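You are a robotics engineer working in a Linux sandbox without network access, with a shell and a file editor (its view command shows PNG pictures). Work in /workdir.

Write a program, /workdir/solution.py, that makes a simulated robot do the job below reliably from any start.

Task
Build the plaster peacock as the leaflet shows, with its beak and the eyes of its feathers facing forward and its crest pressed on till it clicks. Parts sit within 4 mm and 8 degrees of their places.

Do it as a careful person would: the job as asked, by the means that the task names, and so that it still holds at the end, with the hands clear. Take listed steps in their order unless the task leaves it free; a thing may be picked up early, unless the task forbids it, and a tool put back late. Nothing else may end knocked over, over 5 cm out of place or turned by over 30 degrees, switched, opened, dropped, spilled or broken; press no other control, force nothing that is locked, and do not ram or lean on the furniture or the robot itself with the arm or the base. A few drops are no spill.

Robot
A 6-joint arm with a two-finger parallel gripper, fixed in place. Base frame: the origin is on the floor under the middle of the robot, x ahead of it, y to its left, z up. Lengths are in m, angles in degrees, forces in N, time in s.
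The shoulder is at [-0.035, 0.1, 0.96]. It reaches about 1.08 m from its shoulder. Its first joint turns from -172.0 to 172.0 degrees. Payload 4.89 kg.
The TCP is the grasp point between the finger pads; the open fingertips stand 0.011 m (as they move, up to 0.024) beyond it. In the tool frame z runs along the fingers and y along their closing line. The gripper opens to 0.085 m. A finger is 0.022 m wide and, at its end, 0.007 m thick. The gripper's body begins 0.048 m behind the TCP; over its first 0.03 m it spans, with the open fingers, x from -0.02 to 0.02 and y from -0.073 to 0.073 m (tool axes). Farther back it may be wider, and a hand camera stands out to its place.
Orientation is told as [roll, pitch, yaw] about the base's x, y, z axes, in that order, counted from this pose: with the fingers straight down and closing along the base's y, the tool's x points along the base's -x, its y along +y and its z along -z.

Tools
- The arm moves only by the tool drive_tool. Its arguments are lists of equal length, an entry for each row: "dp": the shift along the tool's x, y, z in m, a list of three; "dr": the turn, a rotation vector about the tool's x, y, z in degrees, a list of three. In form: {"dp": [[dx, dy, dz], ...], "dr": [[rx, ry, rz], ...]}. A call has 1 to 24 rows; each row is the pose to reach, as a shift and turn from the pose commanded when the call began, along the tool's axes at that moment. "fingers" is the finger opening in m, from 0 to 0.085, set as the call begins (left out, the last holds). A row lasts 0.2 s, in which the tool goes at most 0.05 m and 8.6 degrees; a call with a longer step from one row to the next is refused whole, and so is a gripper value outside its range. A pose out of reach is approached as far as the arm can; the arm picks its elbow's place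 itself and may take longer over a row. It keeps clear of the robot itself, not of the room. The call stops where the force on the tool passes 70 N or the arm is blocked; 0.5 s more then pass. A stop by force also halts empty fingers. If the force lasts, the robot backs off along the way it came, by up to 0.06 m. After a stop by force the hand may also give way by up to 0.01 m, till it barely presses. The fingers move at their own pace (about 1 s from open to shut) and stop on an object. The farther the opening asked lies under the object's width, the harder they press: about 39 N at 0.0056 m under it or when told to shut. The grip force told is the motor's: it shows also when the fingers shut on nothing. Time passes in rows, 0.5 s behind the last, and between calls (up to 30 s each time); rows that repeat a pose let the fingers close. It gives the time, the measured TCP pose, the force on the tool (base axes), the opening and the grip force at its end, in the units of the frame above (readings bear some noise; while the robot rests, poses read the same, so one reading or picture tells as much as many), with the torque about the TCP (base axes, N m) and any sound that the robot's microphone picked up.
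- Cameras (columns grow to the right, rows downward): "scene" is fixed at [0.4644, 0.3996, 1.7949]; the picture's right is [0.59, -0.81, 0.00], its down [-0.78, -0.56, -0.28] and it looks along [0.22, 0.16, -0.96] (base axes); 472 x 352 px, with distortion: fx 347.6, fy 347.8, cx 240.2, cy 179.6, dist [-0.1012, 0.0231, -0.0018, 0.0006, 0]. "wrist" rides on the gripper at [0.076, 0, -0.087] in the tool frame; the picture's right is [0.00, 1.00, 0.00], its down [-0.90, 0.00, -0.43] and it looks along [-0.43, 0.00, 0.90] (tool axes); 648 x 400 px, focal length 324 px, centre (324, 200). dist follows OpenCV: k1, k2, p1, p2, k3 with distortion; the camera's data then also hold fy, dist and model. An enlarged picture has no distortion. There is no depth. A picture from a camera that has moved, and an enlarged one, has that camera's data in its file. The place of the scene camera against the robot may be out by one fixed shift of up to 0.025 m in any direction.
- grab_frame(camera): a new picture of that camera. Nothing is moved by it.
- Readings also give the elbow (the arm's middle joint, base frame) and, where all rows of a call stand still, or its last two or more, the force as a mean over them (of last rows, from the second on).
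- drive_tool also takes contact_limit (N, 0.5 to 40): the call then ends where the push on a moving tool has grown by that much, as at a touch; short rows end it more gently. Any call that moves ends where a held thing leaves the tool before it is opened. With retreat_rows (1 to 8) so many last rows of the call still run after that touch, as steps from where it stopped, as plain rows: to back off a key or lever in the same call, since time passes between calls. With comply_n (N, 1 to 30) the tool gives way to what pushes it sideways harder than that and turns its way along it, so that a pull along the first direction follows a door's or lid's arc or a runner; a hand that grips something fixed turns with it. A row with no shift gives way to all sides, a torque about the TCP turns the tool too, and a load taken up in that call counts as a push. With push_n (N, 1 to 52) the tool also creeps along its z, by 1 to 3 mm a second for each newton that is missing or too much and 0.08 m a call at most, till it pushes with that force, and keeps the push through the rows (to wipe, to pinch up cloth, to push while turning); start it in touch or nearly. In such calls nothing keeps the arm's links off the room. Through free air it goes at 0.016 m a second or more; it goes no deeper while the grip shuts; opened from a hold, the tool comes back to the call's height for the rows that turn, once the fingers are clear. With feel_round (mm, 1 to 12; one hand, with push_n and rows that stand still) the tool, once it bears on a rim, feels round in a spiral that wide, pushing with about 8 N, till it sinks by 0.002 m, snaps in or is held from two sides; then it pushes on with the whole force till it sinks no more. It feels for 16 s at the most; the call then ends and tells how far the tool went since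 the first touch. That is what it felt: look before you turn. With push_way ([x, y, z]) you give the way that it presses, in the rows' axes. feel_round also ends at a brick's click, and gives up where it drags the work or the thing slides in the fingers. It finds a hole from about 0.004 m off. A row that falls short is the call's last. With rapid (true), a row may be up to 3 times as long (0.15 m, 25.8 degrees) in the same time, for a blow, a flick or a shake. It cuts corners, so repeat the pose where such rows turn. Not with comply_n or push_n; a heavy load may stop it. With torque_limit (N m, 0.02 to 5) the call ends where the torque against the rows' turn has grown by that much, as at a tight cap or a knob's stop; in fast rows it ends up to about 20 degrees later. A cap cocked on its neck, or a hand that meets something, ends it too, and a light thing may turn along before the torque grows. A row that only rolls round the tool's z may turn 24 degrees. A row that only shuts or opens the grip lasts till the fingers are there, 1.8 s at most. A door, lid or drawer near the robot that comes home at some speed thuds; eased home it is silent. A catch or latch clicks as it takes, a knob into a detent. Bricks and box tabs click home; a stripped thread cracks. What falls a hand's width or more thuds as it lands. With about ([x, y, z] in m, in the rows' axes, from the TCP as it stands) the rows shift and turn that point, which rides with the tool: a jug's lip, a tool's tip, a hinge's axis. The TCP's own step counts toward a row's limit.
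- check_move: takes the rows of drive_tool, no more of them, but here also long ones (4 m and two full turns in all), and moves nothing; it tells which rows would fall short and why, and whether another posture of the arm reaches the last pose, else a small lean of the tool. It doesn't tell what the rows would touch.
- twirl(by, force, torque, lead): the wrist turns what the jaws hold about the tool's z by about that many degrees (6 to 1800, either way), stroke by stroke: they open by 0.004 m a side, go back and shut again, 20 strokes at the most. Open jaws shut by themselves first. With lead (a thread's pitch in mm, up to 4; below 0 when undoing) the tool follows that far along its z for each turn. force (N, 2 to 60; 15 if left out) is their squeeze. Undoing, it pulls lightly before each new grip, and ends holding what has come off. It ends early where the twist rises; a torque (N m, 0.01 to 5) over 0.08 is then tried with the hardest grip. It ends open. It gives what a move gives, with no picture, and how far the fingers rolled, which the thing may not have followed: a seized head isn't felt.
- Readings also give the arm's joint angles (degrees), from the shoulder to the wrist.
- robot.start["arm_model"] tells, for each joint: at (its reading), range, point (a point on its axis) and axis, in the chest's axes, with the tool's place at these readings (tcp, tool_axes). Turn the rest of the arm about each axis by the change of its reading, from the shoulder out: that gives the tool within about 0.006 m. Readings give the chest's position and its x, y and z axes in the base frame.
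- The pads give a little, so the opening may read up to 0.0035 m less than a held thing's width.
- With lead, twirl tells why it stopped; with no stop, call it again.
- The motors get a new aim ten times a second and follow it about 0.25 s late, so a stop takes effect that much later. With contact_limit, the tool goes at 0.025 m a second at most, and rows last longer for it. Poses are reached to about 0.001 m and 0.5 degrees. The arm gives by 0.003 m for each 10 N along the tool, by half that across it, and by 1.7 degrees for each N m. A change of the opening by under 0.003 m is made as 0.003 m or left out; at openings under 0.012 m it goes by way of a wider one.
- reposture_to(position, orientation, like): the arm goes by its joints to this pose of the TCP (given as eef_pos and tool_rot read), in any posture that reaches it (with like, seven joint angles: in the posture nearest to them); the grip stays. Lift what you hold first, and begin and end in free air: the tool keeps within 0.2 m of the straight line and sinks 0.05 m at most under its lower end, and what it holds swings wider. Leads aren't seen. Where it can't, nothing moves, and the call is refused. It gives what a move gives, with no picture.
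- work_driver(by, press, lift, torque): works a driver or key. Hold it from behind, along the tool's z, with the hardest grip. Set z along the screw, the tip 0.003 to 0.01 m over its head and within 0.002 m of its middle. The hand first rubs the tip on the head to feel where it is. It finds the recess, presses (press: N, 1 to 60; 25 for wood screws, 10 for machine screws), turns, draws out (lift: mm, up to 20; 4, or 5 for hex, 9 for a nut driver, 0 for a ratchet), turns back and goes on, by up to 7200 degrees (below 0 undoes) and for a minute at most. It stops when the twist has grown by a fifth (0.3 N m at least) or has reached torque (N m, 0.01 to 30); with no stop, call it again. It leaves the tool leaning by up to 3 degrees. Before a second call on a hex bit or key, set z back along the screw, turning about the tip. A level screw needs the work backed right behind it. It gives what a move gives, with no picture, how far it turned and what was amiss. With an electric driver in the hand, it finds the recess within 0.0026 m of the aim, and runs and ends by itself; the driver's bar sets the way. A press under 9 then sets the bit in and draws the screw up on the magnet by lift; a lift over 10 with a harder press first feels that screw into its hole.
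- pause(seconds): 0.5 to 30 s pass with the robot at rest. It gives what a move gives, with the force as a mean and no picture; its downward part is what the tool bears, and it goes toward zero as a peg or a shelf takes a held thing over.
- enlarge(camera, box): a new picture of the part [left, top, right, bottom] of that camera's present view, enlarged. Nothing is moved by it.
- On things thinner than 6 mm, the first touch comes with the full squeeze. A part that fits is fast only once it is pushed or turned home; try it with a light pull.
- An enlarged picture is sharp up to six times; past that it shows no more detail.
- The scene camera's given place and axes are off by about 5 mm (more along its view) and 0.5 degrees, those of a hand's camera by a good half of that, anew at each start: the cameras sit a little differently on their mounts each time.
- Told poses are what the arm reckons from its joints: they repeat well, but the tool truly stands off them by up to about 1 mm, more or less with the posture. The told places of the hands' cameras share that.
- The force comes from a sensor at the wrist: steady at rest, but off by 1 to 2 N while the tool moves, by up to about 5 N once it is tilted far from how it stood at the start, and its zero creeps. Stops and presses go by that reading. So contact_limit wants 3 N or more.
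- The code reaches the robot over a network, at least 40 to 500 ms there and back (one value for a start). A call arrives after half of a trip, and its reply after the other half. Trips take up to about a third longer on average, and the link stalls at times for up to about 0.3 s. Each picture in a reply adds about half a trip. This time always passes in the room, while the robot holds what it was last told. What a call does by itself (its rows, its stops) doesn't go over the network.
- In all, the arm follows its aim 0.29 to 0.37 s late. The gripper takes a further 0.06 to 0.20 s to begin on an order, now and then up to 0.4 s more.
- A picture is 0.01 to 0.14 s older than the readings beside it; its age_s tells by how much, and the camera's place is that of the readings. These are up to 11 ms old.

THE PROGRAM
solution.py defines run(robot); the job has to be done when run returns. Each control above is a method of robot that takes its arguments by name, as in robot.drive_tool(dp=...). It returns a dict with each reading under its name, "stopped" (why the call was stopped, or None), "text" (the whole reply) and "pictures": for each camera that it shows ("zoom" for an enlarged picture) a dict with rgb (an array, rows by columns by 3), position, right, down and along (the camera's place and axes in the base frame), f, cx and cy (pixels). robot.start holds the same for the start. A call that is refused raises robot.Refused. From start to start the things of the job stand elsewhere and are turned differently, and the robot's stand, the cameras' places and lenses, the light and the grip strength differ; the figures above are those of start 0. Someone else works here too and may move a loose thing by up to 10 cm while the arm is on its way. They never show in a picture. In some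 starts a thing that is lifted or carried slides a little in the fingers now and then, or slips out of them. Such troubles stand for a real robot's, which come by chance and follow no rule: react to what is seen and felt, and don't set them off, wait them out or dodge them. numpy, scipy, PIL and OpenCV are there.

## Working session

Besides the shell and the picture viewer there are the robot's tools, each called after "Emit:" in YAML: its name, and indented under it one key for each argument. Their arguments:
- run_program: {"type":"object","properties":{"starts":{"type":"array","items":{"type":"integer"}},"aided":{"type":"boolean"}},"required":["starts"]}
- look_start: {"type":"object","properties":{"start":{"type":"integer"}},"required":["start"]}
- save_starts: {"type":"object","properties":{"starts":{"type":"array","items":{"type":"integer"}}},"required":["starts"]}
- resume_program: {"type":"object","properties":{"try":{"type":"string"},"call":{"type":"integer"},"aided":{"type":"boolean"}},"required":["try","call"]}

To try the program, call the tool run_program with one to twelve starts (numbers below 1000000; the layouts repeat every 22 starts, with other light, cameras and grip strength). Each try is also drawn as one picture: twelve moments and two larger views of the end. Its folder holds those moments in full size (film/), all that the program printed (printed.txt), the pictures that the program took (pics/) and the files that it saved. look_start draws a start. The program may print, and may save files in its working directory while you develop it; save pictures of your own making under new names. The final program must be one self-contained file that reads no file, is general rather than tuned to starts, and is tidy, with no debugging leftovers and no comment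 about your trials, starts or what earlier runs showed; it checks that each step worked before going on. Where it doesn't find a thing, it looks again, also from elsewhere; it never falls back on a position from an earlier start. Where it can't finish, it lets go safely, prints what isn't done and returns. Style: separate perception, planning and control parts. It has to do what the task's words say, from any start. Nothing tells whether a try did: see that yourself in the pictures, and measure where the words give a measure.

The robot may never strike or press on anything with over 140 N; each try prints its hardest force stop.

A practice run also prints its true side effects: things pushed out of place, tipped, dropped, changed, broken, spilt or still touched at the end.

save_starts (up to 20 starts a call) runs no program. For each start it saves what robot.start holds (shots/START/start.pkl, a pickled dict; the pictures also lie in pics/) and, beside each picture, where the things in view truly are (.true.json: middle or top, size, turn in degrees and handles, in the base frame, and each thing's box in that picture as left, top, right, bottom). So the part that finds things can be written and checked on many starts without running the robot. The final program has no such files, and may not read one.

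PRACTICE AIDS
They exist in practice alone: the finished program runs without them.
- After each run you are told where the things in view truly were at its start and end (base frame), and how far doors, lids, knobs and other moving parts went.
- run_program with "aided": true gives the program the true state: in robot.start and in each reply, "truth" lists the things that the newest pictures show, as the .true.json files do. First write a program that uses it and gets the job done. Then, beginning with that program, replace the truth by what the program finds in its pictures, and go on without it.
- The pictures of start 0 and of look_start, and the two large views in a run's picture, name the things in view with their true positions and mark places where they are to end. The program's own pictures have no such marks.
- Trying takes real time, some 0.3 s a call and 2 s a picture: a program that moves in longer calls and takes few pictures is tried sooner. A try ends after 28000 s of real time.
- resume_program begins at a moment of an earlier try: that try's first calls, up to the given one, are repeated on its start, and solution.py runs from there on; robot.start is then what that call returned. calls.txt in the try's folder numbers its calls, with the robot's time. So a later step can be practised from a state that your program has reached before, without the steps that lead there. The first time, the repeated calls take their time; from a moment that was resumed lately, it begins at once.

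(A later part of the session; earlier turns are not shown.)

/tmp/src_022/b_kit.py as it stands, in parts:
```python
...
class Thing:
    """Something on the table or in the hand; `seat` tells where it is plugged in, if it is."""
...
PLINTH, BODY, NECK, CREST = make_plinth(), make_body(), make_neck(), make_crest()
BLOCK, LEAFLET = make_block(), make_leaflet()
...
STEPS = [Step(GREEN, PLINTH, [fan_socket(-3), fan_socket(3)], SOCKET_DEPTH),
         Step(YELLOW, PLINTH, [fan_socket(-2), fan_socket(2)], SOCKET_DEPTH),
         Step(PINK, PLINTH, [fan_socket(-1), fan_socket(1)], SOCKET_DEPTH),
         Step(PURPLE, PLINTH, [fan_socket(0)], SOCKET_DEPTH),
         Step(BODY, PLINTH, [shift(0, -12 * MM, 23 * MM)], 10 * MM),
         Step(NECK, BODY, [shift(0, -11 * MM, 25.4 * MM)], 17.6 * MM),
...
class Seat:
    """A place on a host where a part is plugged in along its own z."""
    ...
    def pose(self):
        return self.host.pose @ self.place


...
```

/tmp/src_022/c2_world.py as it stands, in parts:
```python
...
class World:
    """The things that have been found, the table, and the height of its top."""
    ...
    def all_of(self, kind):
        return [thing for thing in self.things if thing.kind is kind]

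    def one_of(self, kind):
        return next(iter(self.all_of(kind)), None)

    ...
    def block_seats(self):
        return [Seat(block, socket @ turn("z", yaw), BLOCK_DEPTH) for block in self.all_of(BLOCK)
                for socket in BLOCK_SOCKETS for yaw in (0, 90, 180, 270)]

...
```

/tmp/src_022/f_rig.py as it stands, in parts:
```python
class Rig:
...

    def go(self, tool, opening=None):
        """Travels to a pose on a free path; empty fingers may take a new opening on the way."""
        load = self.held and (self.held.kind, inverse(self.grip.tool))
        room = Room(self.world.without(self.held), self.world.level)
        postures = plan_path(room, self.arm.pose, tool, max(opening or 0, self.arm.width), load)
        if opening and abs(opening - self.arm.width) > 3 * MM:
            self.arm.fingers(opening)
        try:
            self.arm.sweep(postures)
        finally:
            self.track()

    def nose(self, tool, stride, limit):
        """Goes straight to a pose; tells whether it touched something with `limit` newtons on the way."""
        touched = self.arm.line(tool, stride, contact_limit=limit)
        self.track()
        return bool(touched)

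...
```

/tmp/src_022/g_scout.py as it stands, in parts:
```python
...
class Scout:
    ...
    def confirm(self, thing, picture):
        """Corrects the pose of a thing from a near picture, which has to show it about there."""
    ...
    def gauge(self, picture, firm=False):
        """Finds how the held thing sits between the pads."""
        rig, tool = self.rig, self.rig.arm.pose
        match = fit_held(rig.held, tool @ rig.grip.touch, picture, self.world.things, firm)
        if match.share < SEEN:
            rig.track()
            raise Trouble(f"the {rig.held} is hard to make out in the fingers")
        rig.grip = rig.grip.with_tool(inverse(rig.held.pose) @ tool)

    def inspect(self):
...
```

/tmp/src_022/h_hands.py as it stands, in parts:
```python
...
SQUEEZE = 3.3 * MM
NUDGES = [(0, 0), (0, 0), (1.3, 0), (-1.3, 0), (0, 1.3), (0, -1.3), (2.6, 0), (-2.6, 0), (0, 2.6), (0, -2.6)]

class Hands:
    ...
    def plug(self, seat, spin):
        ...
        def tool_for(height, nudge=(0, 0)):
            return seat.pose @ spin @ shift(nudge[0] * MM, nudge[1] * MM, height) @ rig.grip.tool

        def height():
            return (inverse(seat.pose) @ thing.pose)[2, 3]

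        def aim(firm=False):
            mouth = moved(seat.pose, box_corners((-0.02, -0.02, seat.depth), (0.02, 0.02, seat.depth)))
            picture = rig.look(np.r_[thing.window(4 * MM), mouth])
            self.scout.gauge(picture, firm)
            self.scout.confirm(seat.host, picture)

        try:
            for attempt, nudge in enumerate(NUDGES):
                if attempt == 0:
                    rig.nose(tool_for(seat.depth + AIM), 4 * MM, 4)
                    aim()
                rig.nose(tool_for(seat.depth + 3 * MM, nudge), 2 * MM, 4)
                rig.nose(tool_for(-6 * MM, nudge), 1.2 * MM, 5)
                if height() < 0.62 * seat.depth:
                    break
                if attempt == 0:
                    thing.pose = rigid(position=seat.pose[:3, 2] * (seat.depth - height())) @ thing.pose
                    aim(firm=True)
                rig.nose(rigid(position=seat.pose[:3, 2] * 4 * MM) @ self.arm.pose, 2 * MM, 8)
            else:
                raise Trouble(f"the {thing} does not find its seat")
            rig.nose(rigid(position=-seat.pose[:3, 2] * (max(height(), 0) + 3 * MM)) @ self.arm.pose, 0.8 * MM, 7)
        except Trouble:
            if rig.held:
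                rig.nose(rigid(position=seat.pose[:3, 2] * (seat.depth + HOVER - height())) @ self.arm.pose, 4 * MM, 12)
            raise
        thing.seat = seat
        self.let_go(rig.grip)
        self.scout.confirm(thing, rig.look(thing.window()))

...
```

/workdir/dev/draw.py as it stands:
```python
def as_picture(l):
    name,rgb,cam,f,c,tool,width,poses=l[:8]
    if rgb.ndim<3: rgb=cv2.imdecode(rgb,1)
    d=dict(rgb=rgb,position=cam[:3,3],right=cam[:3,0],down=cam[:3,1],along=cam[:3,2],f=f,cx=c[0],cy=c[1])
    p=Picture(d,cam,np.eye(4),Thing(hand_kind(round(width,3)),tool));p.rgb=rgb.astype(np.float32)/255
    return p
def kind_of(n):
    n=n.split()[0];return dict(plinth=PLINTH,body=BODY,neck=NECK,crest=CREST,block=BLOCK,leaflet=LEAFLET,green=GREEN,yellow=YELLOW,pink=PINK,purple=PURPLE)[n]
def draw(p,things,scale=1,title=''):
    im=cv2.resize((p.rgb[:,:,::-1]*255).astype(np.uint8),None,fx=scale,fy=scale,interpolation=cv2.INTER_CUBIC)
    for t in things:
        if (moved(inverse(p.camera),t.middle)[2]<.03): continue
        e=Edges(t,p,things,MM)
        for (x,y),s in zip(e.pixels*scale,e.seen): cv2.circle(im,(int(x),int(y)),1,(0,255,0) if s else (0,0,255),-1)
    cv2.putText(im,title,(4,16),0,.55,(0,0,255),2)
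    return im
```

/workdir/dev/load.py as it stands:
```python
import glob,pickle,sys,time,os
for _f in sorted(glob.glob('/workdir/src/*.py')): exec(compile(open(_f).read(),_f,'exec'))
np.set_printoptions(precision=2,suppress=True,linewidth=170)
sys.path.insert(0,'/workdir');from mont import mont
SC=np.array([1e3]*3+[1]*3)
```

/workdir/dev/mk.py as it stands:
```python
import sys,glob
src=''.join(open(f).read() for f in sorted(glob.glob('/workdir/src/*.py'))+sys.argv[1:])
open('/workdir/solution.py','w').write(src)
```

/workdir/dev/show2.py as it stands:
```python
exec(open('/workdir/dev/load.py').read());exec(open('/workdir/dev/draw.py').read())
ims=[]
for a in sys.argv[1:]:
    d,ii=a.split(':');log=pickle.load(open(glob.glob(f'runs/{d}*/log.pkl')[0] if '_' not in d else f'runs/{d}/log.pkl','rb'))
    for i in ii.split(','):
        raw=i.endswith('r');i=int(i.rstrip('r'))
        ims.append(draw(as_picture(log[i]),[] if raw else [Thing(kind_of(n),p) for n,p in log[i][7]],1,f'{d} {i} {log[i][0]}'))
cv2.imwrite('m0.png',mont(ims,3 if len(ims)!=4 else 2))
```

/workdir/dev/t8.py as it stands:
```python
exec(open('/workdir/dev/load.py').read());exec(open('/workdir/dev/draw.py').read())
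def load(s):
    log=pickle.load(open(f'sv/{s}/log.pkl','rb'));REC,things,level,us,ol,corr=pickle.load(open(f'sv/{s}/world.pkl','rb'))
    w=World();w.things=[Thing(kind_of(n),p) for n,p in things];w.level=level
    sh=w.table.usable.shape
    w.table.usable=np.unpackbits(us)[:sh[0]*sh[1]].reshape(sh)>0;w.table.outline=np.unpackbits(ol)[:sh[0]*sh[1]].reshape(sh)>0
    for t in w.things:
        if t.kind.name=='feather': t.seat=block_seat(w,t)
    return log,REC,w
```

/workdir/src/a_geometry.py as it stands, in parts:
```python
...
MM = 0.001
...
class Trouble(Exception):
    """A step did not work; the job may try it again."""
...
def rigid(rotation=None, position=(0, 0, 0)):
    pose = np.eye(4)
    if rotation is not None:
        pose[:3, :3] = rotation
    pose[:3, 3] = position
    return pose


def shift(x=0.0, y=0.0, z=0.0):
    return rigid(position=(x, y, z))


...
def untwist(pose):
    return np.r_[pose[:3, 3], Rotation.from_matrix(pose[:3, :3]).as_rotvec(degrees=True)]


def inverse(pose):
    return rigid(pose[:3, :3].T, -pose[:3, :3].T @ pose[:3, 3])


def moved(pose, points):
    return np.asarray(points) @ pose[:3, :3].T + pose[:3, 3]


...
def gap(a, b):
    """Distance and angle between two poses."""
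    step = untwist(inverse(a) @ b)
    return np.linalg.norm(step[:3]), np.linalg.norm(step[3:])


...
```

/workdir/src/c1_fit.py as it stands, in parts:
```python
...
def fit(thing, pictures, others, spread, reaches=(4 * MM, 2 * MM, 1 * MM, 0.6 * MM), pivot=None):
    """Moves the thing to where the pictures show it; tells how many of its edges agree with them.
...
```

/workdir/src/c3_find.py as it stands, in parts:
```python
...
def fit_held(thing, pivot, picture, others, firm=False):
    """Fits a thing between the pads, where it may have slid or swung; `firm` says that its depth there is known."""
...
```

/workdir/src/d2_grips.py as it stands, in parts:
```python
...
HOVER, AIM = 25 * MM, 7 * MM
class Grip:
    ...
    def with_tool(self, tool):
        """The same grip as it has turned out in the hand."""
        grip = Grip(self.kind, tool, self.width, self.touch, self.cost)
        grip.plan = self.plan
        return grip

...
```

View /workdir/m0.png

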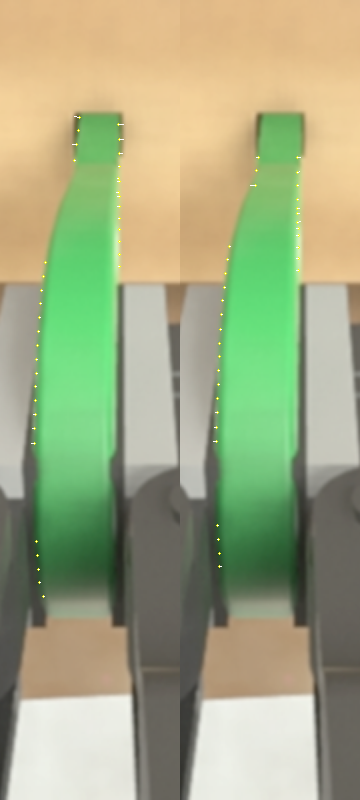

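```bash
cd /workdir && cut -c1-190 runs/022_start118/debug.txt | awk '/#\[[0-9]+, [0-9]+/{next} {print}' | sed -n 20,130p
```

```text
 189 c61     #[29] fit_seated green feather 0.91/44 [ 0.1  0.5 -1.  -0.  -0.   2.9]  TRUE [-1.7  0.7  0.9] tilt 0/0.1
 190 c61 TAKE green feather 2 [693.  447.5 809.1]
 195 c63     #[30] on_table block 1.00/109 [ 0.6 -0.3  0.1  0.   0.1 -0. ]  TRUE [-0.3  1.  -0.2] tilt 0/0.1
 196 c64     #[31] fit_seated green feather 0.95/88 [-0.1  0.4 -1.4  0.   0.9  2.9]  TRUE [-3.2  1.1  1. ] tilt 0/0.9
 204 c68   close_on green feather cost 0.27 tool [   0.    -0.3   94.    46.6    0.  -173.9] w 8.0/8.7 sq 30
 210 c70     #[32] fit_held green feather 0.82/108 [ 5.1 -1.  -3.3  0.1 -4.2 -0.9]  TRUE [-3.   0.5  5.8] tilt 0/2.9
 210 c70 PUT green feather 2
 224 c75     #[34] fit_held green feather 0.85/110 [-3.2  0.   4.2  0.   2.3 -0.2]  TRUE [-1.4  0.9  1.6] tilt 63/62.2
 224 c75     #[33] on_table plinth 1.00/142 [-0.7 -0.9 -0.1  0.   0.   0.1]  TRUE [-0.2  0.1 -0. ] tilt 0/0.1
 228 c76     nose 4 False off [ 0.4  0.3 30.4 -0.2  0.1  0.1] F [ 1.3 -1.3 -0.1] sq 30
 230 c77     #[35] fit_held green feather 0.87/105 [-0.8  0.   0.5 -0.   0.2  0.2]  TRUE [-1.4  1.1  0.5] tilt 61/60.3
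 230 c77     #[35] on_table plinth 1.00/95 [ 0.1 -0.  -0.2  0.   0.1  0.2]  TRUE [-0.4  0.1  0.1] tilt 0/0.1
 233 c78     nose 4 False off [-0.2 -0.3 27.2  0.1  0.1 -0.4] F [ 2.  -0.5  0.3] sq 30
 245 c80     nose 5 True off [ 0.4  0.8 -1.5  0.  -0.   0.1] F [ 2.2 -0.3  0. ] sq 30
 248 c81     nose 7 False off [ 0.3  0.4 -1.6 -0.  -0.1  0.2] F [ 3.3 -0.8  4.7] sq 30
 253 c84     #[36] fit_seated green feather 1.00/88 [-0.5  0.   0.3 -0.2  2.6 -0. ]  TRUE [-0.7  0.7 -1.2] tilt 63/62.7
 253 c84 TAKE green feather 1 [350.3 785.2 810.1]
 259 c87     #[37] on_table block 1.00/107 [ 0.8 -0.2  0.   0.  -0.   0. ]  TRUE [-0.3 -0.3 -0.1] tilt 0/0.0
 260 c88     #[38] fit_seated green feather 0.97/32 [-0.2 -0.6 -1.3 -0.1  0.8 -0. ]  TRUE [-0.1  0.4  1.2] tilt 0/0.8
 267 c92   close_on green feather cost 0.10 tool [   0.    -0.3  106.    -0.     0.  -180. ] w 8.0/8.7 sq 30
 272 c94     #[39] fit_held green feather 0.72/40 [ 1.4 -0.4  1.7  0.2 -1.1 -0. ]  TRUE [-0.5  0.6 -0.4] tilt 0/0.2
 272 c94 PUT green feather 1
 292 c99     #[41] fit_held green feather 0.97/34 [ 1.5 -0.1 -3.7  0.2 -1.2 -0.4]  TRUE [-0.1 -0.   3.1] tilt 0/1.2
 292 c99     #[40] on_table block 0.90/139 [ 0.5  0.   0.1  0.  -0.  -0. ]  TRUE [-0.9 -0.3 -0.2] tilt 0/0.0
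 295 c100     nose 4 False off [-0.1 -1.  27.3 -0.2 -0.1  0.1] F [0.  0.4 0.2] sq 30
 296 c101     #[42] fit_held green feather 0.97/33 [ 0.1  0.1 -1.7  0.2  0.8 -0.2]  TRUE [-1.   0.6  4.1] tilt 1/0.7
 297 c101     #[42] on_table block 0.96/68 [ 0.1  0.1  0.   0.  -0.  -0.3]  TRUE [-1.  -0.4 -0.2] tilt 0/0.0
 299 c102     nose 4 False off [ 0.   0.6 23.3 -0.   0.1  0.2] F [-0.1 -0.3 -0.1] sq 30
 304 c103     nose 5 True off [-0.3  0.5 15.3 -0.   0.2  0.2] F [-0.7 -0.6  1.2] sq 30
 305 c104     #[43] fit_held green feather 0.82/65 [ 4.  -0.4  0.4 -0.5 -4.8  0.1]  TRUE [ 0.3  1.1 -0.3] tilt 1/4.6
 305 c104     #[43] on_table block 0.85/62 [-0.3  0.1  0.   0.   0.   0. ]  TRUE [-0.7 -0.5 -0.2] tilt 0/0.0
 308 c105     nose 8 False off [ 4.2  0.8 23.9 -0.4 -4.7  0.2] F [ 0.1  0.3 -0.1] sq 30
 311 c106     nose 4 False off [ 0.2 -0.1 23.3  0.3 -0.1 -0.3] F [-0.2 -0.7  0.2] sq 31
 314 c107     nose 5 True off [-0.1 -0.1 20.2  0.3 -0.1 -0.3] F [-0.5 -0.6  1.4] sq 30
 317 c108     nose 8 False off [ 0.2 -0.1 24.   0.3 -0.1 -0.3] F [-0.3 -0.4  0.2] sq 30
 319 c109     nose 4 False off [ 0.3 -1.1 22.7 -0.3  0.4  0.1] F [-0.2 -0.1  0.6] sq 30
 323 c110     nose 5 True off [ 0.3 -1.  19.9 -0.3  0.4  0.1] F [-0.1 -0.4  1.3] sq 30
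 325 c111     nose 8 False off [ 0.4 -0.  23.6 -0.3  0.4  0.1] F [-0.3 -0.2 -0.2] sq 30
 327 c112     nose 4 False off [-1.   0.4 23.3  0.3 -0.2  0.2] F [ 0.4 -0.   0.4] sq 31
 330 c113     nose 5 True off [-1.1  0.1 20.2  0.3 -0.2  0.2] F [ 0.5 -0.5  1.6] sq 30
 333 c114     nose 8 False off [-1.1 -0.1 23.7  0.3 -0.2  0.2] F [ 0.3 -0.3  0.6] sq 30
 335 c115     nose 4 False off [ 0.7  1.1 23.6 -0.2 -0.2 -0.4] F [ 0.3 -0.6  0.5] sq 31
 337 c116     nose 5 True off [ 0.7  1.2 20.1 -0.2 -0.2 -0.4] F [-0.6 -0.9  1.2] sq 30
 339 c117     nose 8 False off [ 0.8  1.2 23.9 -0.2 -0.2 -0.4] F [ 0.6 -0.4  0.3] sq 30
 341 c118     nose 4 False off [-0.7 -1.  23.3  0.3  0.4  0.3] F [ 0.2 -0.1  0.1] sq 30
 343 c119     nose 5 True off [-0.6 -1.1 19.9  0.2  0.4  0.3] F [-0.3 -0.2  1. ] sq 31
 345 c120     nose 8 False off [-0.6 -1.1 23.7  0.2  0.4  0.3] F [-0.6 -0.5  0.6] sq 31
 348 c121     nose 4 False off [ 2.3 -0.8 23.5 -0.2 -0.1  0.2] F [ 0.2 -0.7 -0.4] sq 30
 350 c122     nose 5 True off [ 2.5 -0.3 19.7 -0.2 -0.1  0.2] F [-0.6 -0.5  1.6] sq 30
 352 c123     nose 8 False off [ 2.5 -0.4 23.7 -0.2 -0.1  0.2] F [-0.3 -0.3 -0.2] sq 30
 355 c124     nose 4 False off [-1.7  0.1 22.5  0.3 -0.1 -0.2] F [-0.  -0.4  0.3] sq 30
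 357 c125     nose 5 True off [-1.9  0.4 20.3  0.2 -0.1 -0.2] F [-0.3 -0.8  0.7] sq 30
 360 c126     nose 8 False off [-1.5  0.6 23.8  0.3 -0.1 -0.2] F [-0.2 -0.4 -0.3] sq 30
 361 c127     nose 4 False off [-0.3  2.1 22.8 -0.1  0.2  0.1] F [-0.1 -0.3  0.6] sq 31
 365 c128     nose 5 True off [-1.2  2.1 20.2 -0.1  0.3  0.1] F [-0.1 -0.2  1.2] sq 30
 367 c129     nose 8 False off [-0.6  2.1 24.2 -0.1  0.2  0.1] F [ 0.2 -1.   0.3] sq 30
 369 c130     nose 4 False off [-0.4 -2.5 22.9 -0.1  0.2  0.1] F [-0.2 -0.2 -0.5] sq 31
 372 c131     nose 5 True off [-0.2 -2.2 20.  -0.1  0.2  0.1] F [-0.4 -0.   1.5] sq 30
 374 c132     nose 8 False off [-0.4 -2.3 23.7 -0.1  0.2  0.1] F [-0.4 -0.2  0.1] sq 31
 374 c132 TROUBLE the green feather does not find its seat
 378 c133     nose 12 False off [-0.7 -2.6 45.5 -0.1  0.2  0.1] F [-0.4 -0.  -0.6] sq 30
 378 c133 STOCK
 434 c151   #54 recognise neck 0.80 at [803.1 484.3 749. ] yaw 150 up -0.02
 453 c159   missing [] blocks 2 corr [ 3.6  2.1  0.1 -0.1  0.3  0.3]
 453 c159 PUT green feather 1
 471 c164     #[62] fit_held green feather 0.94/35 [-5.1  0.8 -2.   0.5  3.7 -0.6]  TRUE [1.3 0.3 2.3] tilt 5/3.7
 471 c164     #[61] on_table block 0.77/140 [ 0.9  1.   0.  -0.   0.  -0.2]  TRUE [-1.  -0.5 -0.1] tilt 0/0.0
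 475 c165     nose 4 False off [ 0.5 -0.4 27.2 -0.2 -0.2  0. ] F [ 0.2 -0.3 -0. ] sq 30
 476 c166     #[63] fit_held green feather 0.85/34 [ 0.2  0.1 -0.1  0.   0.8  0.6]  TRUE [-0.5  0.4  1.8] tilt 2/0.6
 476 c166     #[63] on_table block 0.94/68 [-0.  -0.1  0.2  0.  -0.1  0.1]  TRUE [-0.9 -0.3 -0.3] tilt 0/0.1
 479 c167     nose 4 False off [ 0.1  0.6 22.8  0.2  0.1 -0.1] F [ 0.2 -0.3 -0.2] sq 30
 483 c168     nose 5 True off [ 0.6  0.7 16.   0.2 -0.  -0.1] F [ 0.7 -0.7 -0.3] sq 30
 484 c169     #[64] fit_held green feather 0.79/73 [ 9.4 -0.9  0.7 -0.7 -7.4 -0.1]  TRUE [-2.1  0.3 -2.2] tilt 1/7.4
 484 c169     #[64] on_table block 0.86/69 [ 0.   0.3 -0.   0.  -0.  -0.2]  TRUE [-1.  -0.6 -0.1] tilt 0/0.0
 487 c170     nose 8 False off [10.  -0.4 24.6 -0.4 -7.3 -0. ] F [-0.2  0.1 -0.3] sq 30
 489 c171     nose 4 False off [-0.1 -0.2 23.9  0.1 -0.1  0. ] F [-0.9 -0.6  0.7] sq 30
 492 c172     nose 5 True off [ 0.  -0.1 21.6  0.1 -0.1  0. ] F [-0.1 -0.9  1.3] sq 30
 494 c173     nose 8 False off [ 0.2 -0.  24.9  0.1 -0.1  0. ] F [ 0.1 -0.6  0.1] sq 31
 496 c174     nose 4 False off [ 1.1  0.1 23.8  0.1 -0.1  0. ] F [ 0.3 -0.6 -0.2] sq 30
 499 c175     nose 5 True off [ 1.1  0.1 21.6  0.1 -0.1  0. ] F [-0.3 -0.7  0.7] sq 31
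 500 c176     nose 8 False off [ 1.4  0.  25.   0.1 -0.1  0. ] F [-0.2 -0.7 -0.1] sq 30
 502 c177     nose 4 False off [-1.6  0.7 23.4  0.1 -0.1  0. ] F [-0.6 -0.9  0.5] sq 30
 505 c178     nose 5 True off [-1.4  0.4 21.8  0.1  0.  -0.1] F [-0.2 -0.7  1.2] sq 30
 508 c179     nose 8 False off [-1.3  0.3 25.3 -0.  -0.1 -0.1] F [ 0.7 -0.7  0.1] sq 30
 510 c180     nose 4 False off [-0.2  1.3 23.3 -0.  -0.1 -0.1] F [-0.4 -0.9  0.8] sq 31
 512 c181     nose 5 True off [-0.5  1.3 21.8 -0.   0.  -0.1] F [-0.6 -0.5  1.4] sq 30
 514 c182     nose 8 False off [-0.1  1.2 25.2 -0.  -0.1 -0.1] F [ 0.1 -0.7  0.5] sq 30
 516 c183     nose 4 False off [ 0.  -1.5 23.3 -0.  -0.1 -0.1] F [-0.5 -0.5  0.7] sq 30
 519 c184     nose 5 True off [-0.1 -1.6 21.7 -0.   0.  -0.1] F [ 0.2 -0.6  1.7] sq 30
 521 c185     nose 8 False off [ 0.4 -1.8 25.3 -0.  -0.1 -0.1] F [ 0.1 -0.5  0.9] sq 30
 523 c186     nose 4 False off [ 1.5  0.4 22.7 -0.   0.4 -0.1] F [-0.1 -0.8  0.6] sq 30
 525 c187     nose 5 True off [ 1.5  0.6 21.6 -0.   0.5 -0.1] F [-0.2 -1.2  1.3] sq 30
 528 c188     nose 8 False off [ 1.8  0.2 25.  -0.   0.4 -0.1] F [ 0.1 -0.2  0.3] sq 30
 530 c189     nose 4 False off [-2.4  0.1 22.9 -0.  -0.1  0.4] F [ 0.1 -0.2  0.6] sq 30
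 533 c190     nose 5 True off [-2.5  0.1 21.5 -0.   0.   0.4] F [ 0.3 -0.3  1.4] sq 31
 536 c191     nose 8 False off [-2.2  0.3 25.5 -0.  -0.1  0.4] F [ 0.2 -0.3  0.3] sq 30
 538 c192     nose 4 False off [-0.3  2.3 23.1 -0.  -0.1 -0.1] F [-0.6 -1.   0.2] sq 30
 540 c193     nose 5 True off [-0.3  1.9 21.6 -0.   0.  -0.1] F [ 0.2 -0.8  1.4] sq 31
 543 c194     nose 8 False off [ 0.3  1.8 25.6 -0.  -0.1 -0.1] F [-0.4 -0.5  0. ] sq 30
 545 c195     nose 4 False off [ 0.2 -2.7 22.6 -0.  -0.1 -0.1] F [-0.2 -0.4  0.7] sq 31
 547 c196     nose 5 True off [ 0.6 -2.7 21.7 -0.  -0.1 -0.1] F [-0.5 -1.   1.1] sq 30
 549 c197     nose 8 False off [-0.8 -3.  25.5 -0.  -0.1 -0.1] F [-0.4  0.   0.6] sq 30
 549 c197 TROUBLE the green feather does not find its seat
 552 c198     nose 12 False off [-0.1 -2.8 45.4 -0.  -0.1 -0.1] F [-0.  -0.4 -0.2] sq 30
 552 c198 STOCK
 608 c216   #75 recognise neck 0.82 at [802.8 484.  748.9] yaw 150 up -0.02
 628 c225   missing [] blocks 2 corr [ 3.6  2.1  0.1 -0.1  0.3  0.3]
 628 c225 PUT green feather 1
 646 c230     #[84] fit_held green feather 0.88/64 [-4.8  0.4 -1.8  0.3  2.7 -0.6]  TRUE [ 0.3  0.4 -0.1] tilt 8/2.7
 646 c230     #[83] on_table block 0.77/132 [ 1.   1.2  0.  -0.   0.  -0.2]  TRUE [-1.  -0.7 -0.2] tilt 0/0.0
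 649 c231     nose 4 False off [ 0.3 -1.  27.  -0.3 -0.   0.1] F [ 0.1 -0.2  0.3] sq 31
```

```bash
cd /workdir && cat > dev/ed.py <<'EOF'
def sub(path,a,b):
    path='/workdir/src/'+path if '/' not in path else path
    s=open(path).read(); assert s.count(a)==1,(path,a,s.count(a)); open(path,'w').write(s.replace(a,b))
EOF
python - <<'EOF'
exec(open('/workdir/dev/ed.py').read())
sub('h_hands.py','''        def aim(firm=False):
''','''        def aim(firm):
''')
sub('h_hands.py','''            for attempt, nudge in enumerate(NUDGES):
                if attempt == 0:
                    rig.nose(tool_for(seat.depth + AIM), 4 * MM, 4)
                    aim()
                rig.nose(tool_for(seat.depth + 3 * MM, nudge), 2 * MM, 4)
                rig.nose(tool_for(-6 * MM, nudge), 1.2 * MM, 5)
                if height() < 0.62 * seat.depth:
                    break
                if attempt == 0:
                    thing.pose = rigid(position=seat.pose[:3, 2] * (seat.depth - height())) @ thing.pose
                    aim(firm=True)
                rig.nose(rigid(position=seat.pose[:3, 2] * 4 * MM) @ self.arm.pose, 2 * MM, 8)
            else:
                raise Trouble(f"the {thing} does not find its seat")
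            rig.nose(rigid(position=-seat.pose[:3, 2] * (max(height(), 0) + 3 * MM)) @ self.arm.pose, 0.8 * MM, 7)
        except Trouble:
            if rig.held:
                rig.nose(rigid(position=seat.pose[:3, 2] * (seat.depth + HOVER - height())) @ self.arm.pose, 4 * MM, 12)
            raise
''','''            rig.nose(tool_for(seat.depth + AIM), 4 * MM, 4)
            for attempt, nudge in enumerate(NUDGES):
                aim(firm=attempt > 0)
                rig.nose(tool_for(seat.depth + 3 * MM, nudge), 2 * MM, 4)
                rig.nose(tool_for(-6 * MM, nudge), 1.2 * MM, 5)
                if height() < 0.62 * seat.depth:
                    break
                rig.adopt(lift(seat.depth - height()) @ thing.pose)  # It stands on the seat's rim.
                rig.nose(lift(5 * MM) @ self.arm.pose, 2 * MM, 8)
            else:
                raise Trouble(f"the {thing} does not find its seat")
            rig.nose(lift(-max(height(), 0) - 3 * MM) @ self.arm.pose, 0.8 * MM, 7)
        except Trouble:
            if rig.held:
                rig.nose(lift(seat.depth + HOVER - height()) @ self.arm.pose, 4 * MM, 12)
            raise
''')
sub('h_hands.py','''        def aim(firm):
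''','''        def lift(distance):
            return rigid(position=seat.pose[:3, 2] * distance)

        def aim(firm):
''')
sub('h_hands.py','''NUDGES = [(0, 0), (0, 0), (1.3, 0), (-1.3, 0), (0, 1.3), (0, -1.3), (2.6, 0), (-2.6, 0), (0, 2.6), (0, -2.6)]''',
'''NUDGES = [(0, 0), (0, 0), (1.2, 0), (-1.2, 0), (0, 1.2), (0, -1.2), (2.4, 0.5), (-2.4, -0.5), (2, -1.2), (-2, 1.2)]''')
sub('f_rig.py','''    def go(self, tool, opening=None):''','''    def adopt(self, pose):
        """Takes note that the held thing has come to this pose between the pads."""
        self.held.pose, self.grip = pose, self.grip.with_tool(inverse(pose) @ self.arm.pose)

    def go(self, tool, opening=None):''')
sub('g_scout.py','''        rig, tool = self.rig, self.rig.arm.pose
        match = fit_held(rig.held, tool @ rig.grip.touch, picture, self.world.things, firm)''','''        rig = self.rig
        match = fit_held(rig.held, rig.arm.pose @ rig.grip.touch, picture, self.world.things, firm)''')
sub('g_scout.py','''        rig.grip = rig.grip.with_tool(inverse(rig.held.pose) @ tool)
''','''        rig.adopt(rig.held.pose)
''')
EOF
cat dev/t10.py; cat dev/dry.py
```

```text
exec(open('/workdir/dev/t8.py').read())
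from multiprocessing import Pool
def one(s):
    log,REC,w=load(s);out=[]
    for i,n,point,level,others in REC:
        if n=='plinth': continue
        p=as_picture(log[i]);k=kind_of(n);others=[Thing(kind_of(a),b) for a,b in others]
        t,sc=recognise(k,p,point,level,others)
        near=min(w.all_of(k),key=lambda o:np.linalg.norm(o.middle-t.middle))
        d=np.linalg.norm(near.middle-t.middle);a=0 if k is CREST and t.pose[2,2]>.9 else gap(near.pose,t.pose)[1]
        out.append((s,i,n,sc,d*1e3,a))
    return out
with Pool(2) as P: R=sum(P.map(one,range(22)),[])
for n in sorted({r[2] for r in R}):
    good=[r for r in R if r[2]==n and r[4]<6 and r[5]<8];bad=[r for r in R if r[2]==n and r not in good]
    print(n,'good',np.sort([r[3] for r in good])[:8],len(good))
    print('    bad',[(r[0],r[1],round(r[3],2),round(r[4]),round(r[5])) for r in sorted(bad,key=lambda r:-r[3]) if r[3]>.5 or r[4]<40][:10])
exec(open('/workdir/dev/t8.py').read())
from multiprocessing import Pool
class FA:
    def __init__(s): s.pose=next(overviews(50,.74));s.width=WIDEST;s.squeeze=20;s.len=0
    def fingers(s,o): s.width=o
    def sweep(s,ps):
        for p in ps: s.pose=tool_at(p)
class FH:
    def __init__(s,rig,out): s.rig=rig;s.w=rig.world;s.failed_grips=[];s.out=out
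    def take(s,t,seats,kf):
        p=Transfer(s.w,t,seats,kf).pick()
        if not p: raise NoWay('take '+str(t))
        t.pose=p.pose;r=s.rig;r.go(t.pose@p.grip.tool@shift(z=-STAND_OFF),p.grip.opening)
        r.arm.pose=rigid(position=Stop(t.pose,t.seat).way_out)@t.pose@p.grip.tool;r.held,r.grip,t.seat=t,p.grip,None;r.arm.width=p.grip.width;r.track()
        s.out.append(f'{str(t)[:2]}{p.grip.cost:.1f}')
    def put(s,seats,kf):
        r=s.rig;t=r.held;st=Transfer(s.w,t,seats,kf).drop(r.grip)
        if not st: raise NoWay('put '+str(t))
        r.go(rigid(position=st.way_out)@st.pose@r.grip.tool);t.pose=st.pose;t.seat=st.seat;r.held=None
        r.arm.pose=st.pose@r.grip.tool@shift(z=-STAND_OFF);r.arm.width=r.grip.opening
        if not st.seat or st.seat.host.kind is BLOCK: s.out.append('REST')
    def slide_plinth(s,g,poses):
        r=s.rig;r.go(poses[0]@g.tool@shift(z=-STAND_OFF),g.opening);s.w.put(s.w.one_of(PLINTH),poses[-1]);r.arm.pose=poses[-1]@g.tool@shift(z=-STAND_OFF);s.out.append('SLIDE%.0f'%heading(poses[-1][:,0]))
def dry(w):
    out=[];j=Job.__new__(Job);j.rig=Rig.__new__(Rig);j.rig.arm=FA();j.rig.world=j.world=w;j.rig.held=j.rig.grip=None
    j.hands=FH(j.rig,out);j.site_ready=False;j.clearing=None;t0=time.process_time()
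    try:
        for n in range(70):
            if not w.open_steps(): break
            j.advance(w.open_steps()[0])
        out.append('views %d'%len(list(j.rig.views(inspection_views(w.one_of(PLINTH))))) if not w.open_steps() else 'LOOP')
    except Trouble as e: out.append(f'FAIL {e}')
    return f'{time.process_time()-t0:.0f}s '+' '.join(out)
def one(s):
    log,REC,w=load(s)
    seat_in_blocks(w,[as_picture(l) for l in log if l[0]=='survey'])
    return f'{s} '+dry(w)
if __name__=='__main__' and 'dry' in sys.argv[0]:
  [grips_of(k) for k in (GREEN,YELLOW,PINK,PURPLE,BODY,NECK,CREST,PLINTH)];[len(seat_grips(i)) for i in range(10)]
  with Pool(2) as P:
    for r in P.imap(one,[int(a) for a in sys.argv[1:]] or range(22)): print(r,flush=True)
```

```bash
cd /workdir && cut -c1-190 runs/022_start124/debug.txt | awk '/#\[[0-9]+, [0-9]+/{next} /nose (8|4) False/{next} {print}' | sed -n 1,60p; python dev/show2.py 022_start124:44,44r,43
```

```text
   0 c0 STOCK
  14 c6   #1 recognise plinth 0.69 at [531.1 756.  790.2] yaw -44 up 1.00
  93 c35   missing [] blocks 2 corr [-1.5  0.2  1.  -0.1  0.4  0.3]
 110 c35 SLIDE [531.  759.2 740.6   0.    0.  -42.9] [546.  624.2 740.6   0.    0.  -42.9]
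 132 c39     #[22] on_table plinth 0.95/128 [0.5 0.4 0.2 0.  0.1 0. ]  TRUE [-0.4 -0.5 -0.8] tilt 0/0.1
 143 c43   close_on plinth cost 1.10 tool [ -0.   -6.   50.5  -0.    0.  -90. ] w 10.0/10.0 sq 24
 177 c51 TAKE crest 0 [651.2 683.5 750. ]
 204 c58     #[27] on_table crest 0.98/141 [-0.9 -0.5  0.   0.  -0.   0. ]  TRUE [ 0.2 -0.2 -1.1] tilt 0/0.0
 212 c62   close_on crest cost 0.20 tool [  0.2   7.   34.   -0.    0.  -90. ] w 18.5/17.6 sq 19
 217 c64     #[28] fit_held crest 0.99/140 [ 0.8  0.1  0.3 -0.4 -0.3 -0. ]  TRUE [-0.3 -0.1 -1.8] tilt 1/0.8
 217 c64 PUT crest 0
 234 c69     #[30] fit_held crest 1.00/135 [ 0.  -0.1  0.4  0.6 -0.  -0. ]  TRUE [-0.9  0.2 -1.8] tilt 1/0.5
 243 c71     nose set_down 3 touched; short by [ 0.3  0.  -8.8 -0.2 -0.   0.3] F [-0.1  0.1  0.3]
 246 c73 TAKE green feather 2 [290.3 848.7 810.3]
 257 c79     #[31] on_table block 0.90/99 [ 0.1 -0.4 -0.   0.  -0.   0. ]  TRUE [ 2.4 -0.4 -0.6] tilt 0/0.0
 258 c80     #[32] fit_seated green feather 1.00/36 [-0.  -0.7 -1.3 -0.3  0.1  0.5]  TRUE [2.3 0.1 0.8] tilt 0/0.3
 266 c84   close_on green feather cost 0.27 tool [ 0.  -0.3 94.  -0.  30.   0. ] w 8.1/8.7 sq 32
 273 c86     #[33] fit_held green feather 0.88/89 [-1.3 -0.2  1.3 -0.2  0.7  1.1]  TRUE [2.4 0.  0.4] tilt 1/1.0
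 273 c86 PUT green feather 2
 285 c90     #[35] fit_held green feather 0.93/109 [ 2.5  0.2  0.4  0.1 -1.4  0. ]  TRUE [ 1.5 -0.4  0.3] tilt 60/61.0
 285 c90     #[34] on_table plinth 0.98/123 [ 0.8 -0.1 -0.1 -0.1 -0.  -0.2]  TRUE [-1.2 -0.9 -0.5] tilt 0/0.1
 293 c92     #[36] fit_held green feather 0.92/109 [ 1.8 -0.1  1.4 -0.  -1.6  0.3]  TRUE [ 1.3 -0.3 -0.4] tilt 59/61.5
 293 c92     #[36] on_table plinth 0.97/87 [-0.3  0.3 -0.  -0.1  0.   0.1]  TRUE [-1.  -1.2 -0.6] tilt 0/0.1
 310 c95     nose 5 True off [ 0.2  0.2  2.1  0.1  0.1 -0.2] F [-0.6 -0.1  2. ] sq 32
 314 c96     nose 7 True off [ 0.  -0.1  1.8  0.2  0.  -0.2] F [-0.2  0.5  2.3] sq 32
 320 c99     #[37] fit_seated green feather 1.00/51 [ 0.3 -0.2  2.2  0.3 -1.9  0.6]  TRUE [-1.7 -0.1 -1.2] tilt 63/61.9
 321 c99 TAKE green feather 1 [237.9 878.1 810.5]
 331 c103     #[38] on_table block 0.97/101 [ 1.1 -0.5  0.1  0.  -0.  -0.2]  TRUE [ 1.3  0.1 -0.6] tilt 0/0.0
 333 c104     #[39] fit_seated green feather 0.98/57 [-0.4  0.3  0.2  0.4  1.   0.1]  TRUE [ 0.8  0.5 -0.8] tilt 0/1.0
 340 c108   close_on green feather cost 0.03 tool [  0.   -0.3  94.   15.7  -0.  179.3] w 8.1/8.7 sq 31
 346 c110     #[40] fit_held green feather 0.80/74 [ 1.5 -0.7 -0.2  0.2 -0.6 -0.6]  TRUE [-0.3  1.  -0.2] tilt 0/0.5
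 346 c110 PUT green feather 1
 352 c113     #[42] fit_held green feather 0.82/74 [ 0.5 -0.1 -0.1 -0.  -0.2  0.1]  TRUE [ 0.   0.7 -0.7] tilt 0/0.4
 352 c113     #[41] on_table block 0.97/97 [ 0.3  0.4  0.  -0.   0.   0.1]  TRUE [ 0.9 -0.3 -0.6] tilt 0/0.0
 358 c115     #[43] fit_held green feather 0.78/74 [-0.5 -0.1 -0.2 -0.1  0.   0.3]  TRUE [-0.8  0.8 -0.2] tilt 0/0.2
 358 c115     #[43] on_table block 1.00/34 [ 0.2 -0.3  0.   0.   0.  -0.1]  TRUE [ 0.8  0.  -0.6] tilt 0/0.0
 368 c117     nose 5 True off [-0.5 -0.1 -0.1 -0.1  0.2 -0.1] F [0.3 0.5 0.2] sq 32
 372 c118     nose 7 False off [-0.5 -0.1 -0.2 -0.1  0.2 -0.1] F [ 0.5 -0.2  5.1] sq 31
 378 c121     #[44] fit_seated green feather 0.41/34 [-0.1  0.8  2.6  2.8 -0.7 -2.1]  TRUE [ 0.9 -0.4 -3.1] tilt 3/2.9
 378 c121 TROUBLE the green feather is not where it was
 378 c121 STOCK
 427 c146   missing [] blocks 2 corr [-1.5  0.2  1.  -0.1  0.4  0.3]
 427 c146 TAKE green feather 1 [290.1 848.1 810.7]
 438 c151     #[62] on_table block 1.00/102 [ 1.3 -0.3  0.   0.   0.   0. ]  TRUE [ 0.9 -0.1 -0.6] tilt 0/0.0
 439 c152     #[64] fit_seated green feather 0.96/57 [-0.4  0.   0.2  2.8 -0.2 -0.1]  TRUE [ 0.8  0.3 -0.7] tilt 3/2.8
 445 c156   close_on green feather cost 0.10 tool [   0.    -0.3  106.    -0.     0.  -180. ] w 8.1/8.7 sq 31
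 453 c158     #[65] fit_held green feather 0.83/63 [-0.4 -0.9 -1.  -0.1  0.6  0.8]  TRUE [-0.9  1.  -0.3] tilt 3/3.1
 453 c158 PUT green feather 1
 463 c161     #[67] fit_held green feather 0.90/70 [ 0.9  0.1 -1.1  0.3  0.3 -0.6]  TRUE [-1.4  0.8  1. ] tilt 0/0.5
 463 c161     #[66] on_table block 0.99/140 [ 0.7  0.1  0.1 -0.   0.   0.2]  TRUE [-0.7 -0.7 -0.7] tilt 0/0.0
 469 c163     #[68] fit_held green feather 0.88/69 [-0.2 -0.  -0.7 -0.   0.5  0. ]  TRUE [-2.6  1.1  1.3] tilt 1/0.7
 469 c163     #[68] on_table block 0.96/67 [-0.3 -0.2  0.2  0.   0.1 -0.1]  TRUE [-0.4 -0.5 -0.8] tilt 0/0.1
 482 c166     nose 5 True off [ 0.7 -0.3 -1.8 -0.2 -0.4 -0.2] F [ 0.8 -0.2  1.1] sq 30
 485 c167     nose 7 False off [ 0.7 -0.4 -1.9 -0.2 -0.4 -0.2] F [-0.3 -0.3  5.5] sq 31
 491 c170     #[69] fit_seated green feather 1.00/60 [-0.4 -0.6 -2.2 -0.   1.1 -0.3]  TRUE [-0.8  0.4  1.5] tilt 0/1.1
 491 c170 TAKE green feather 1 [292.8 847.5 808.5]
 497 c173     #[70] on_table block 0.97/149 [-0.2 -0.2 -0.1 -0.   0.1 -0.2]  TRUE [-0.2 -0.3 -0.5] tilt 0/0.1
 498 c174     #[71] fit_seated green feather 0.94/89 [-0.4 -0.6 -0.7  0.   2.2  0. ]  TRUE [-1.6  0.3  0.3] tilt 0/2.2
 507 c178   close_on green feather cost 0.37 tool [  -6.    -0.3  104.4   46.6    0.  -173.9] w 8.1/8.7 sq 30
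 513 c180     #[72] fit_held green feather 0.98/88 [ 1.3 -1.1  0.8 -0.3 -0.8  1.1]  TRUE [-1.9  1.   0.1] tilt 0/1.5
```

View /workdir/m0.png

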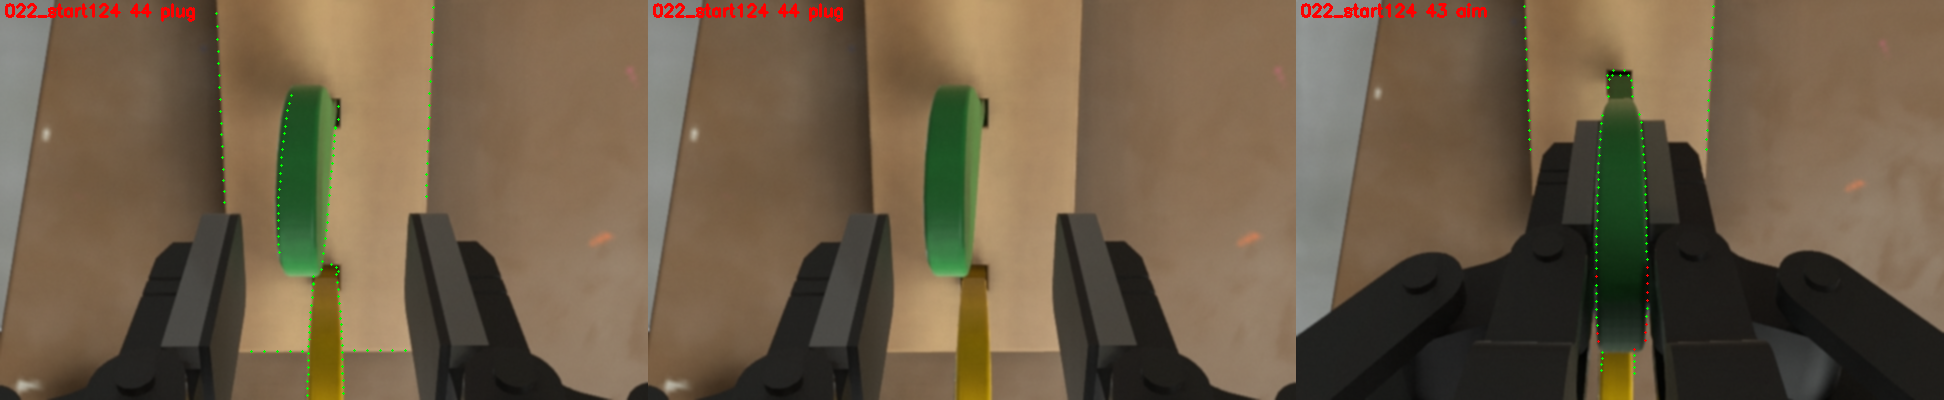

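```bash
cd /workdir && cat > dev/t24.py <<'EOF'
# replays the confirm() fits of seated feathers in debug runs
exec(open('/workdir/dev/load.py').read());exec(open('/workdir/dev/draw.py').read())
from multiprocessing import Pool
if 'v' in sys.argv: exec(open('/tmp/var.py').read())
def one(d):
    log=pickle.load(open(d+'/log.pkl','rb'));out=[]
    for line in open(d+'/debug.txt'):
        m=re.search(r'#\[(\d+)\] fit_seated (\w+) feather ([\d.]+)/(\d+)',line)
        if not m: continue
        i=int(m[1]);l=log[i];p=as_picture(l);w=World();w.things=[Thing(kind_of(a),b) for a,b in l[7]];k=kind_of(m[2])
        t=min(w.all_of(k),key=lambda t:np.linalg.norm(moved(t.pose,(0,0,.094))-moved(l[5],(0,0,.055))));old=t.pose
        seats=w.block_seats()+[Seat(w.one_of(PLINTH),pl,st.depth) for st in STEPS[:4] for pl in st.places]
        t.seat=min(seats,key=lambda s:gap(s.pose,t.pose)[0]*1e3+gap(s.pose,t.pose)[1]/10)
        mm=fit_seated(t,[p],w.things)
        out.append((d[5:],i,l[0],m[2],t.seat.host.kind.name,float(m[3]),mm.share,mm.expected,untwist(inverse(t.seat.pose)@t.pose)*SC))
    return out
with Pool(2) as P: R=sum(P.map(one,sum((sorted(glob.glob(f'runs/{a}*')) for a in sys.argv[1:] if a!='v'),[])),[])
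print(len(R),np.mean([r[5] for r in R]),np.mean([r[6] for r in R]))
for r in R:
    if min(r[5:7])<.8: print(*r[:6],'%.2f'%r[6],*r[7:])
EOF
python dev/t24.py 022; cat > /tmp/var.py <<'EOF'
def fit_seated(thing, pictures, others, heights=(0.0,)):
    seat, home, results = thing.seat, thing.home(), []
    for height in heights:
        thing.pose = home @ shift(z=height)
        spread = (0.7 * MM, 0.7 * MM, (0.4 if seat.host.kind is BLOCK else 3) * MM, 2, 2, 0.01 if thing.kind.turned else 2)
        results.append((fit(thing, pictures, others, spread,np.array([7,4,2,1,.6])*MM, pivot=home @ shift(z=seat.depth * 0.7)), thing.pose))
    match, thing.pose = max(results, key=lambda result: result[0].evidence)
    return match
EOF
python dev/t24.py 022 v
```

```text
71 0.95943661971831 0.9528893122065608
022_start111 56 plug green plinth 0.82 0.78 46 [ 0.    0.1   0.    0.08 -0.    0.02]
022_start124 44 plug green block 0.41 1.00 40 [ 0.    0.23  0.01  2.82 -0.    0.16]
71 0.95943661971831 0.9516353383129423
022_start111 56 plug green plinth 0.82 0.78 46 [ 0.    0.13  0.    0.1  -0.   -0.  ]
022_start124 44 plug green block 0.41 1.00 40 [0.   0.2  0.01 2.81 0.   0.22]
022_start124 117 plug pink block 1.0 0.75 15 [ 0.11 -0.04 -0.    0.42  0.27  0.79]
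```

```bash
cd /workdir && (time python dev/t10.py) 2>&1 | tail -22
```

```text
body good [0.8  0.84 0.86 0.86 0.86 0.89 0.9  0.91] 22
    bad []
crest good [0.89 0.9  0.91 0.92 0.92 0.92 0.93 0.94] 28
    bad []
green feather good [0.56 0.58 0.74 0.78 0.81 0.83 0.84 0.85] 57
    bad [(15, 22, np.float64(0.6), 13, 177), (15, 27, np.float64(0.52), 91, 145)]
neck good [0.78 0.78 0.84 0.85 0.87 0.87 0.87 0.88] 23
    bad []
pink feather good [0.78 0.81 0.82 0.84 0.85 0.85 0.86 0.86] 44
    bad []
purple feather good [0.78 0.81 0.82 0.82 0.83 0.83 0.83 0.84] 24
    bad []
yellow feather good [0.76 0.77 0.81 0.84 0.85 0.85 0.86 0.87] 44
    bad []

real	1m21.698s
user	2m36.976s
sys	0m1.316s
```

```bash
cd /workdir && (time python dev/dry.py) 2>&1 | tail -28
```

```text
0 13s SLIDE-36 gr0.4 gr0.0 REST gr0.3 ye0.0 ye0.2 pi0.0 pi0.0 pu0.1 bo0.1 ne1.2 cr0.2 views 8
1 22s SLIDE-5 gr0.0 gr0.0 REST gr0.5 ye0.0 ye0.2 pi0.0 pi0.2 pu0.1 bo0.3 REST bo0.1 ne0.0 cr0.1 views 9
2 19s SLIDE-35 gr0.3 gr0.2 REST gr2.0 REST gr0.6 ye0.0 ye0.2 pi0.0 pi0.3 REST pi0.0 pu0.1 bo0.1 ne0.0 cr0.1 views 8
3 15s gr0.0 gr0.2 ye0.0 ye0.0 pi0.0 pi0.1 pu0.1 bo0.1 ne0.0 cr0.1 views 7
4 17s SLIDE24 gr0.0 gr0.0 REST gr0.5 ye0.0 ye0.2 pi0.0 pi0.2 pu0.1 bo0.1 ne0.0 cr0.1 views 10
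5 16s SLIDE-177 gr0.0 gr0.6 ye0.0 ye0.2 pi0.0 pi0.0 pu0.1 bo1.5 ne0.0 cr0.1 views 8
6 13s gr0.0 gr0.0 ye0.0 ye0.0 pi0.0 pi0.2 pu0.1 bo0.1 ne0.1 cr0.1 views 7
7 28s bo0.0 REST SLIDE-25 ne1.1 REST gr0.1 gr0.0 REST gr0.5 ye0.0 ye0.1 pi0.0 pi0.4 pu0.1 bo0.0 REST bo0.1 ne0.0 cr0.1 views 8
8 31s gr0.6 gr0.0 REST gr0.3 ye0.0 ye0.2 pi0.0 pi0.0 pu0.1 bo0.1 ne3.5 REST ne1.9 REST ne0.0 cr0.1 views 7
9 35s SLIDE171 gr0.0 gr0.1 REST gr0.6 ye0.0 ye0.0 REST ye0.2 pi0.0 pi0.0 pu0.1 bo1.3 REST bo0.1 ne0.0 cr0.1 views 6
10 18s SLIDE173 gr0.0 gr0.0 REST gr0.6 ye0.0 ye0.2 pi0.0 pi0.0 pu0.1 bo0.1 ne0.0 cr0.1 views 7
11 16s SLIDE72 gr0.0 gr0.6 ye0.0 ye0.2 pi0.0 pi0.0 pu0.1 bo0.0 REST bo0.1 ne0.0 cr0.2 views 9
12 18s SLIDE-28 bo0.3 REST gr0.2 gr0.0 REST gr0.5 ye0.0 ye0.2 pi0.0 pi0.0 pu0.1 bo0.1 ne0.0 cr0.1 views 8
13 12s SLIDE113 gr0.3 gr0.1 REST gr0.6 ye0.0 ye0.2 pi0.0 pi0.1 pu0.1 bo0.1 ne0.0 cr0.3 views 6
14 24s SLIDE-43 gr0.1 gr0.0 ye0.0 ye0.1 REST ye0.0 pi0.2 pi2.0 REST pi0.0 pu0.1 REST pu0.1 bo0.0 REST bo0.1 ne0.0 cr0.2 views 7
15 14s SLIDE91 gr0.0 gr0.0 REST gr0.5 ye0.0 ye0.2 pi0.0 pi0.0 pu0.1 bo1.1 ne0.0 cr0.1 views 9
16 16s SLIDE95 gr0.0 gr0.0 REST gr0.5 ye0.0 ye0.2 pi0.0 pi0.0 pu0.1 bo0.1 ne0.0 cr0.3 views 8
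17 14s SLIDE-7 gr0.0 gr0.0 REST gr0.5 ye0.0 ye0.2 pi0.0 pi0.2 pu0.1 bo0.1 ne0.0 cr0.1 views 9
18 42s bo0.0 REST SLIDE176 gr0.0 gr0.0 REST gr0.5 ye0.0 ye0.1 REST ye0.2 pi0.1 pi0.1 pu0.3 REST pu0.1 bo0.1 ne1.1 REST ne0.0 cr0.1 views 6
19 16s SLIDE-177 gr0.0 gr0.6 ye0.0 ye0.2 pi0.0 pi0.0 pu0.1 bo0.1 ne0.1 cr0.2 views 8
20 21s SLIDE102 bo0.1 REST gr0.1 gr0.0 REST gr0.5 ye0.0 ye0.2 pi0.0 pi0.1 pu0.1 bo0.1 ne0.4 REST ne0.0 cr0.1 views 8
21 15s SLIDE-169 gr0.0 gr0.0 REST gr0.5 ye0.0 ye0.2 pi0.0 pi0.2 pu0.1 bo0.1 ne0.0 cr0.1 views 8

real	3m56.192s
user	7m26.868s
sys	0m1.369s
```

```bash
cd /workdir && python dev/mk.py dev/debug.py && python -c "import ast;ast.parse(open('solution.py').read())" && rm -rf /tmp/src_023 && cp -r src /tmp/src_023
```

```text
(no output)
```

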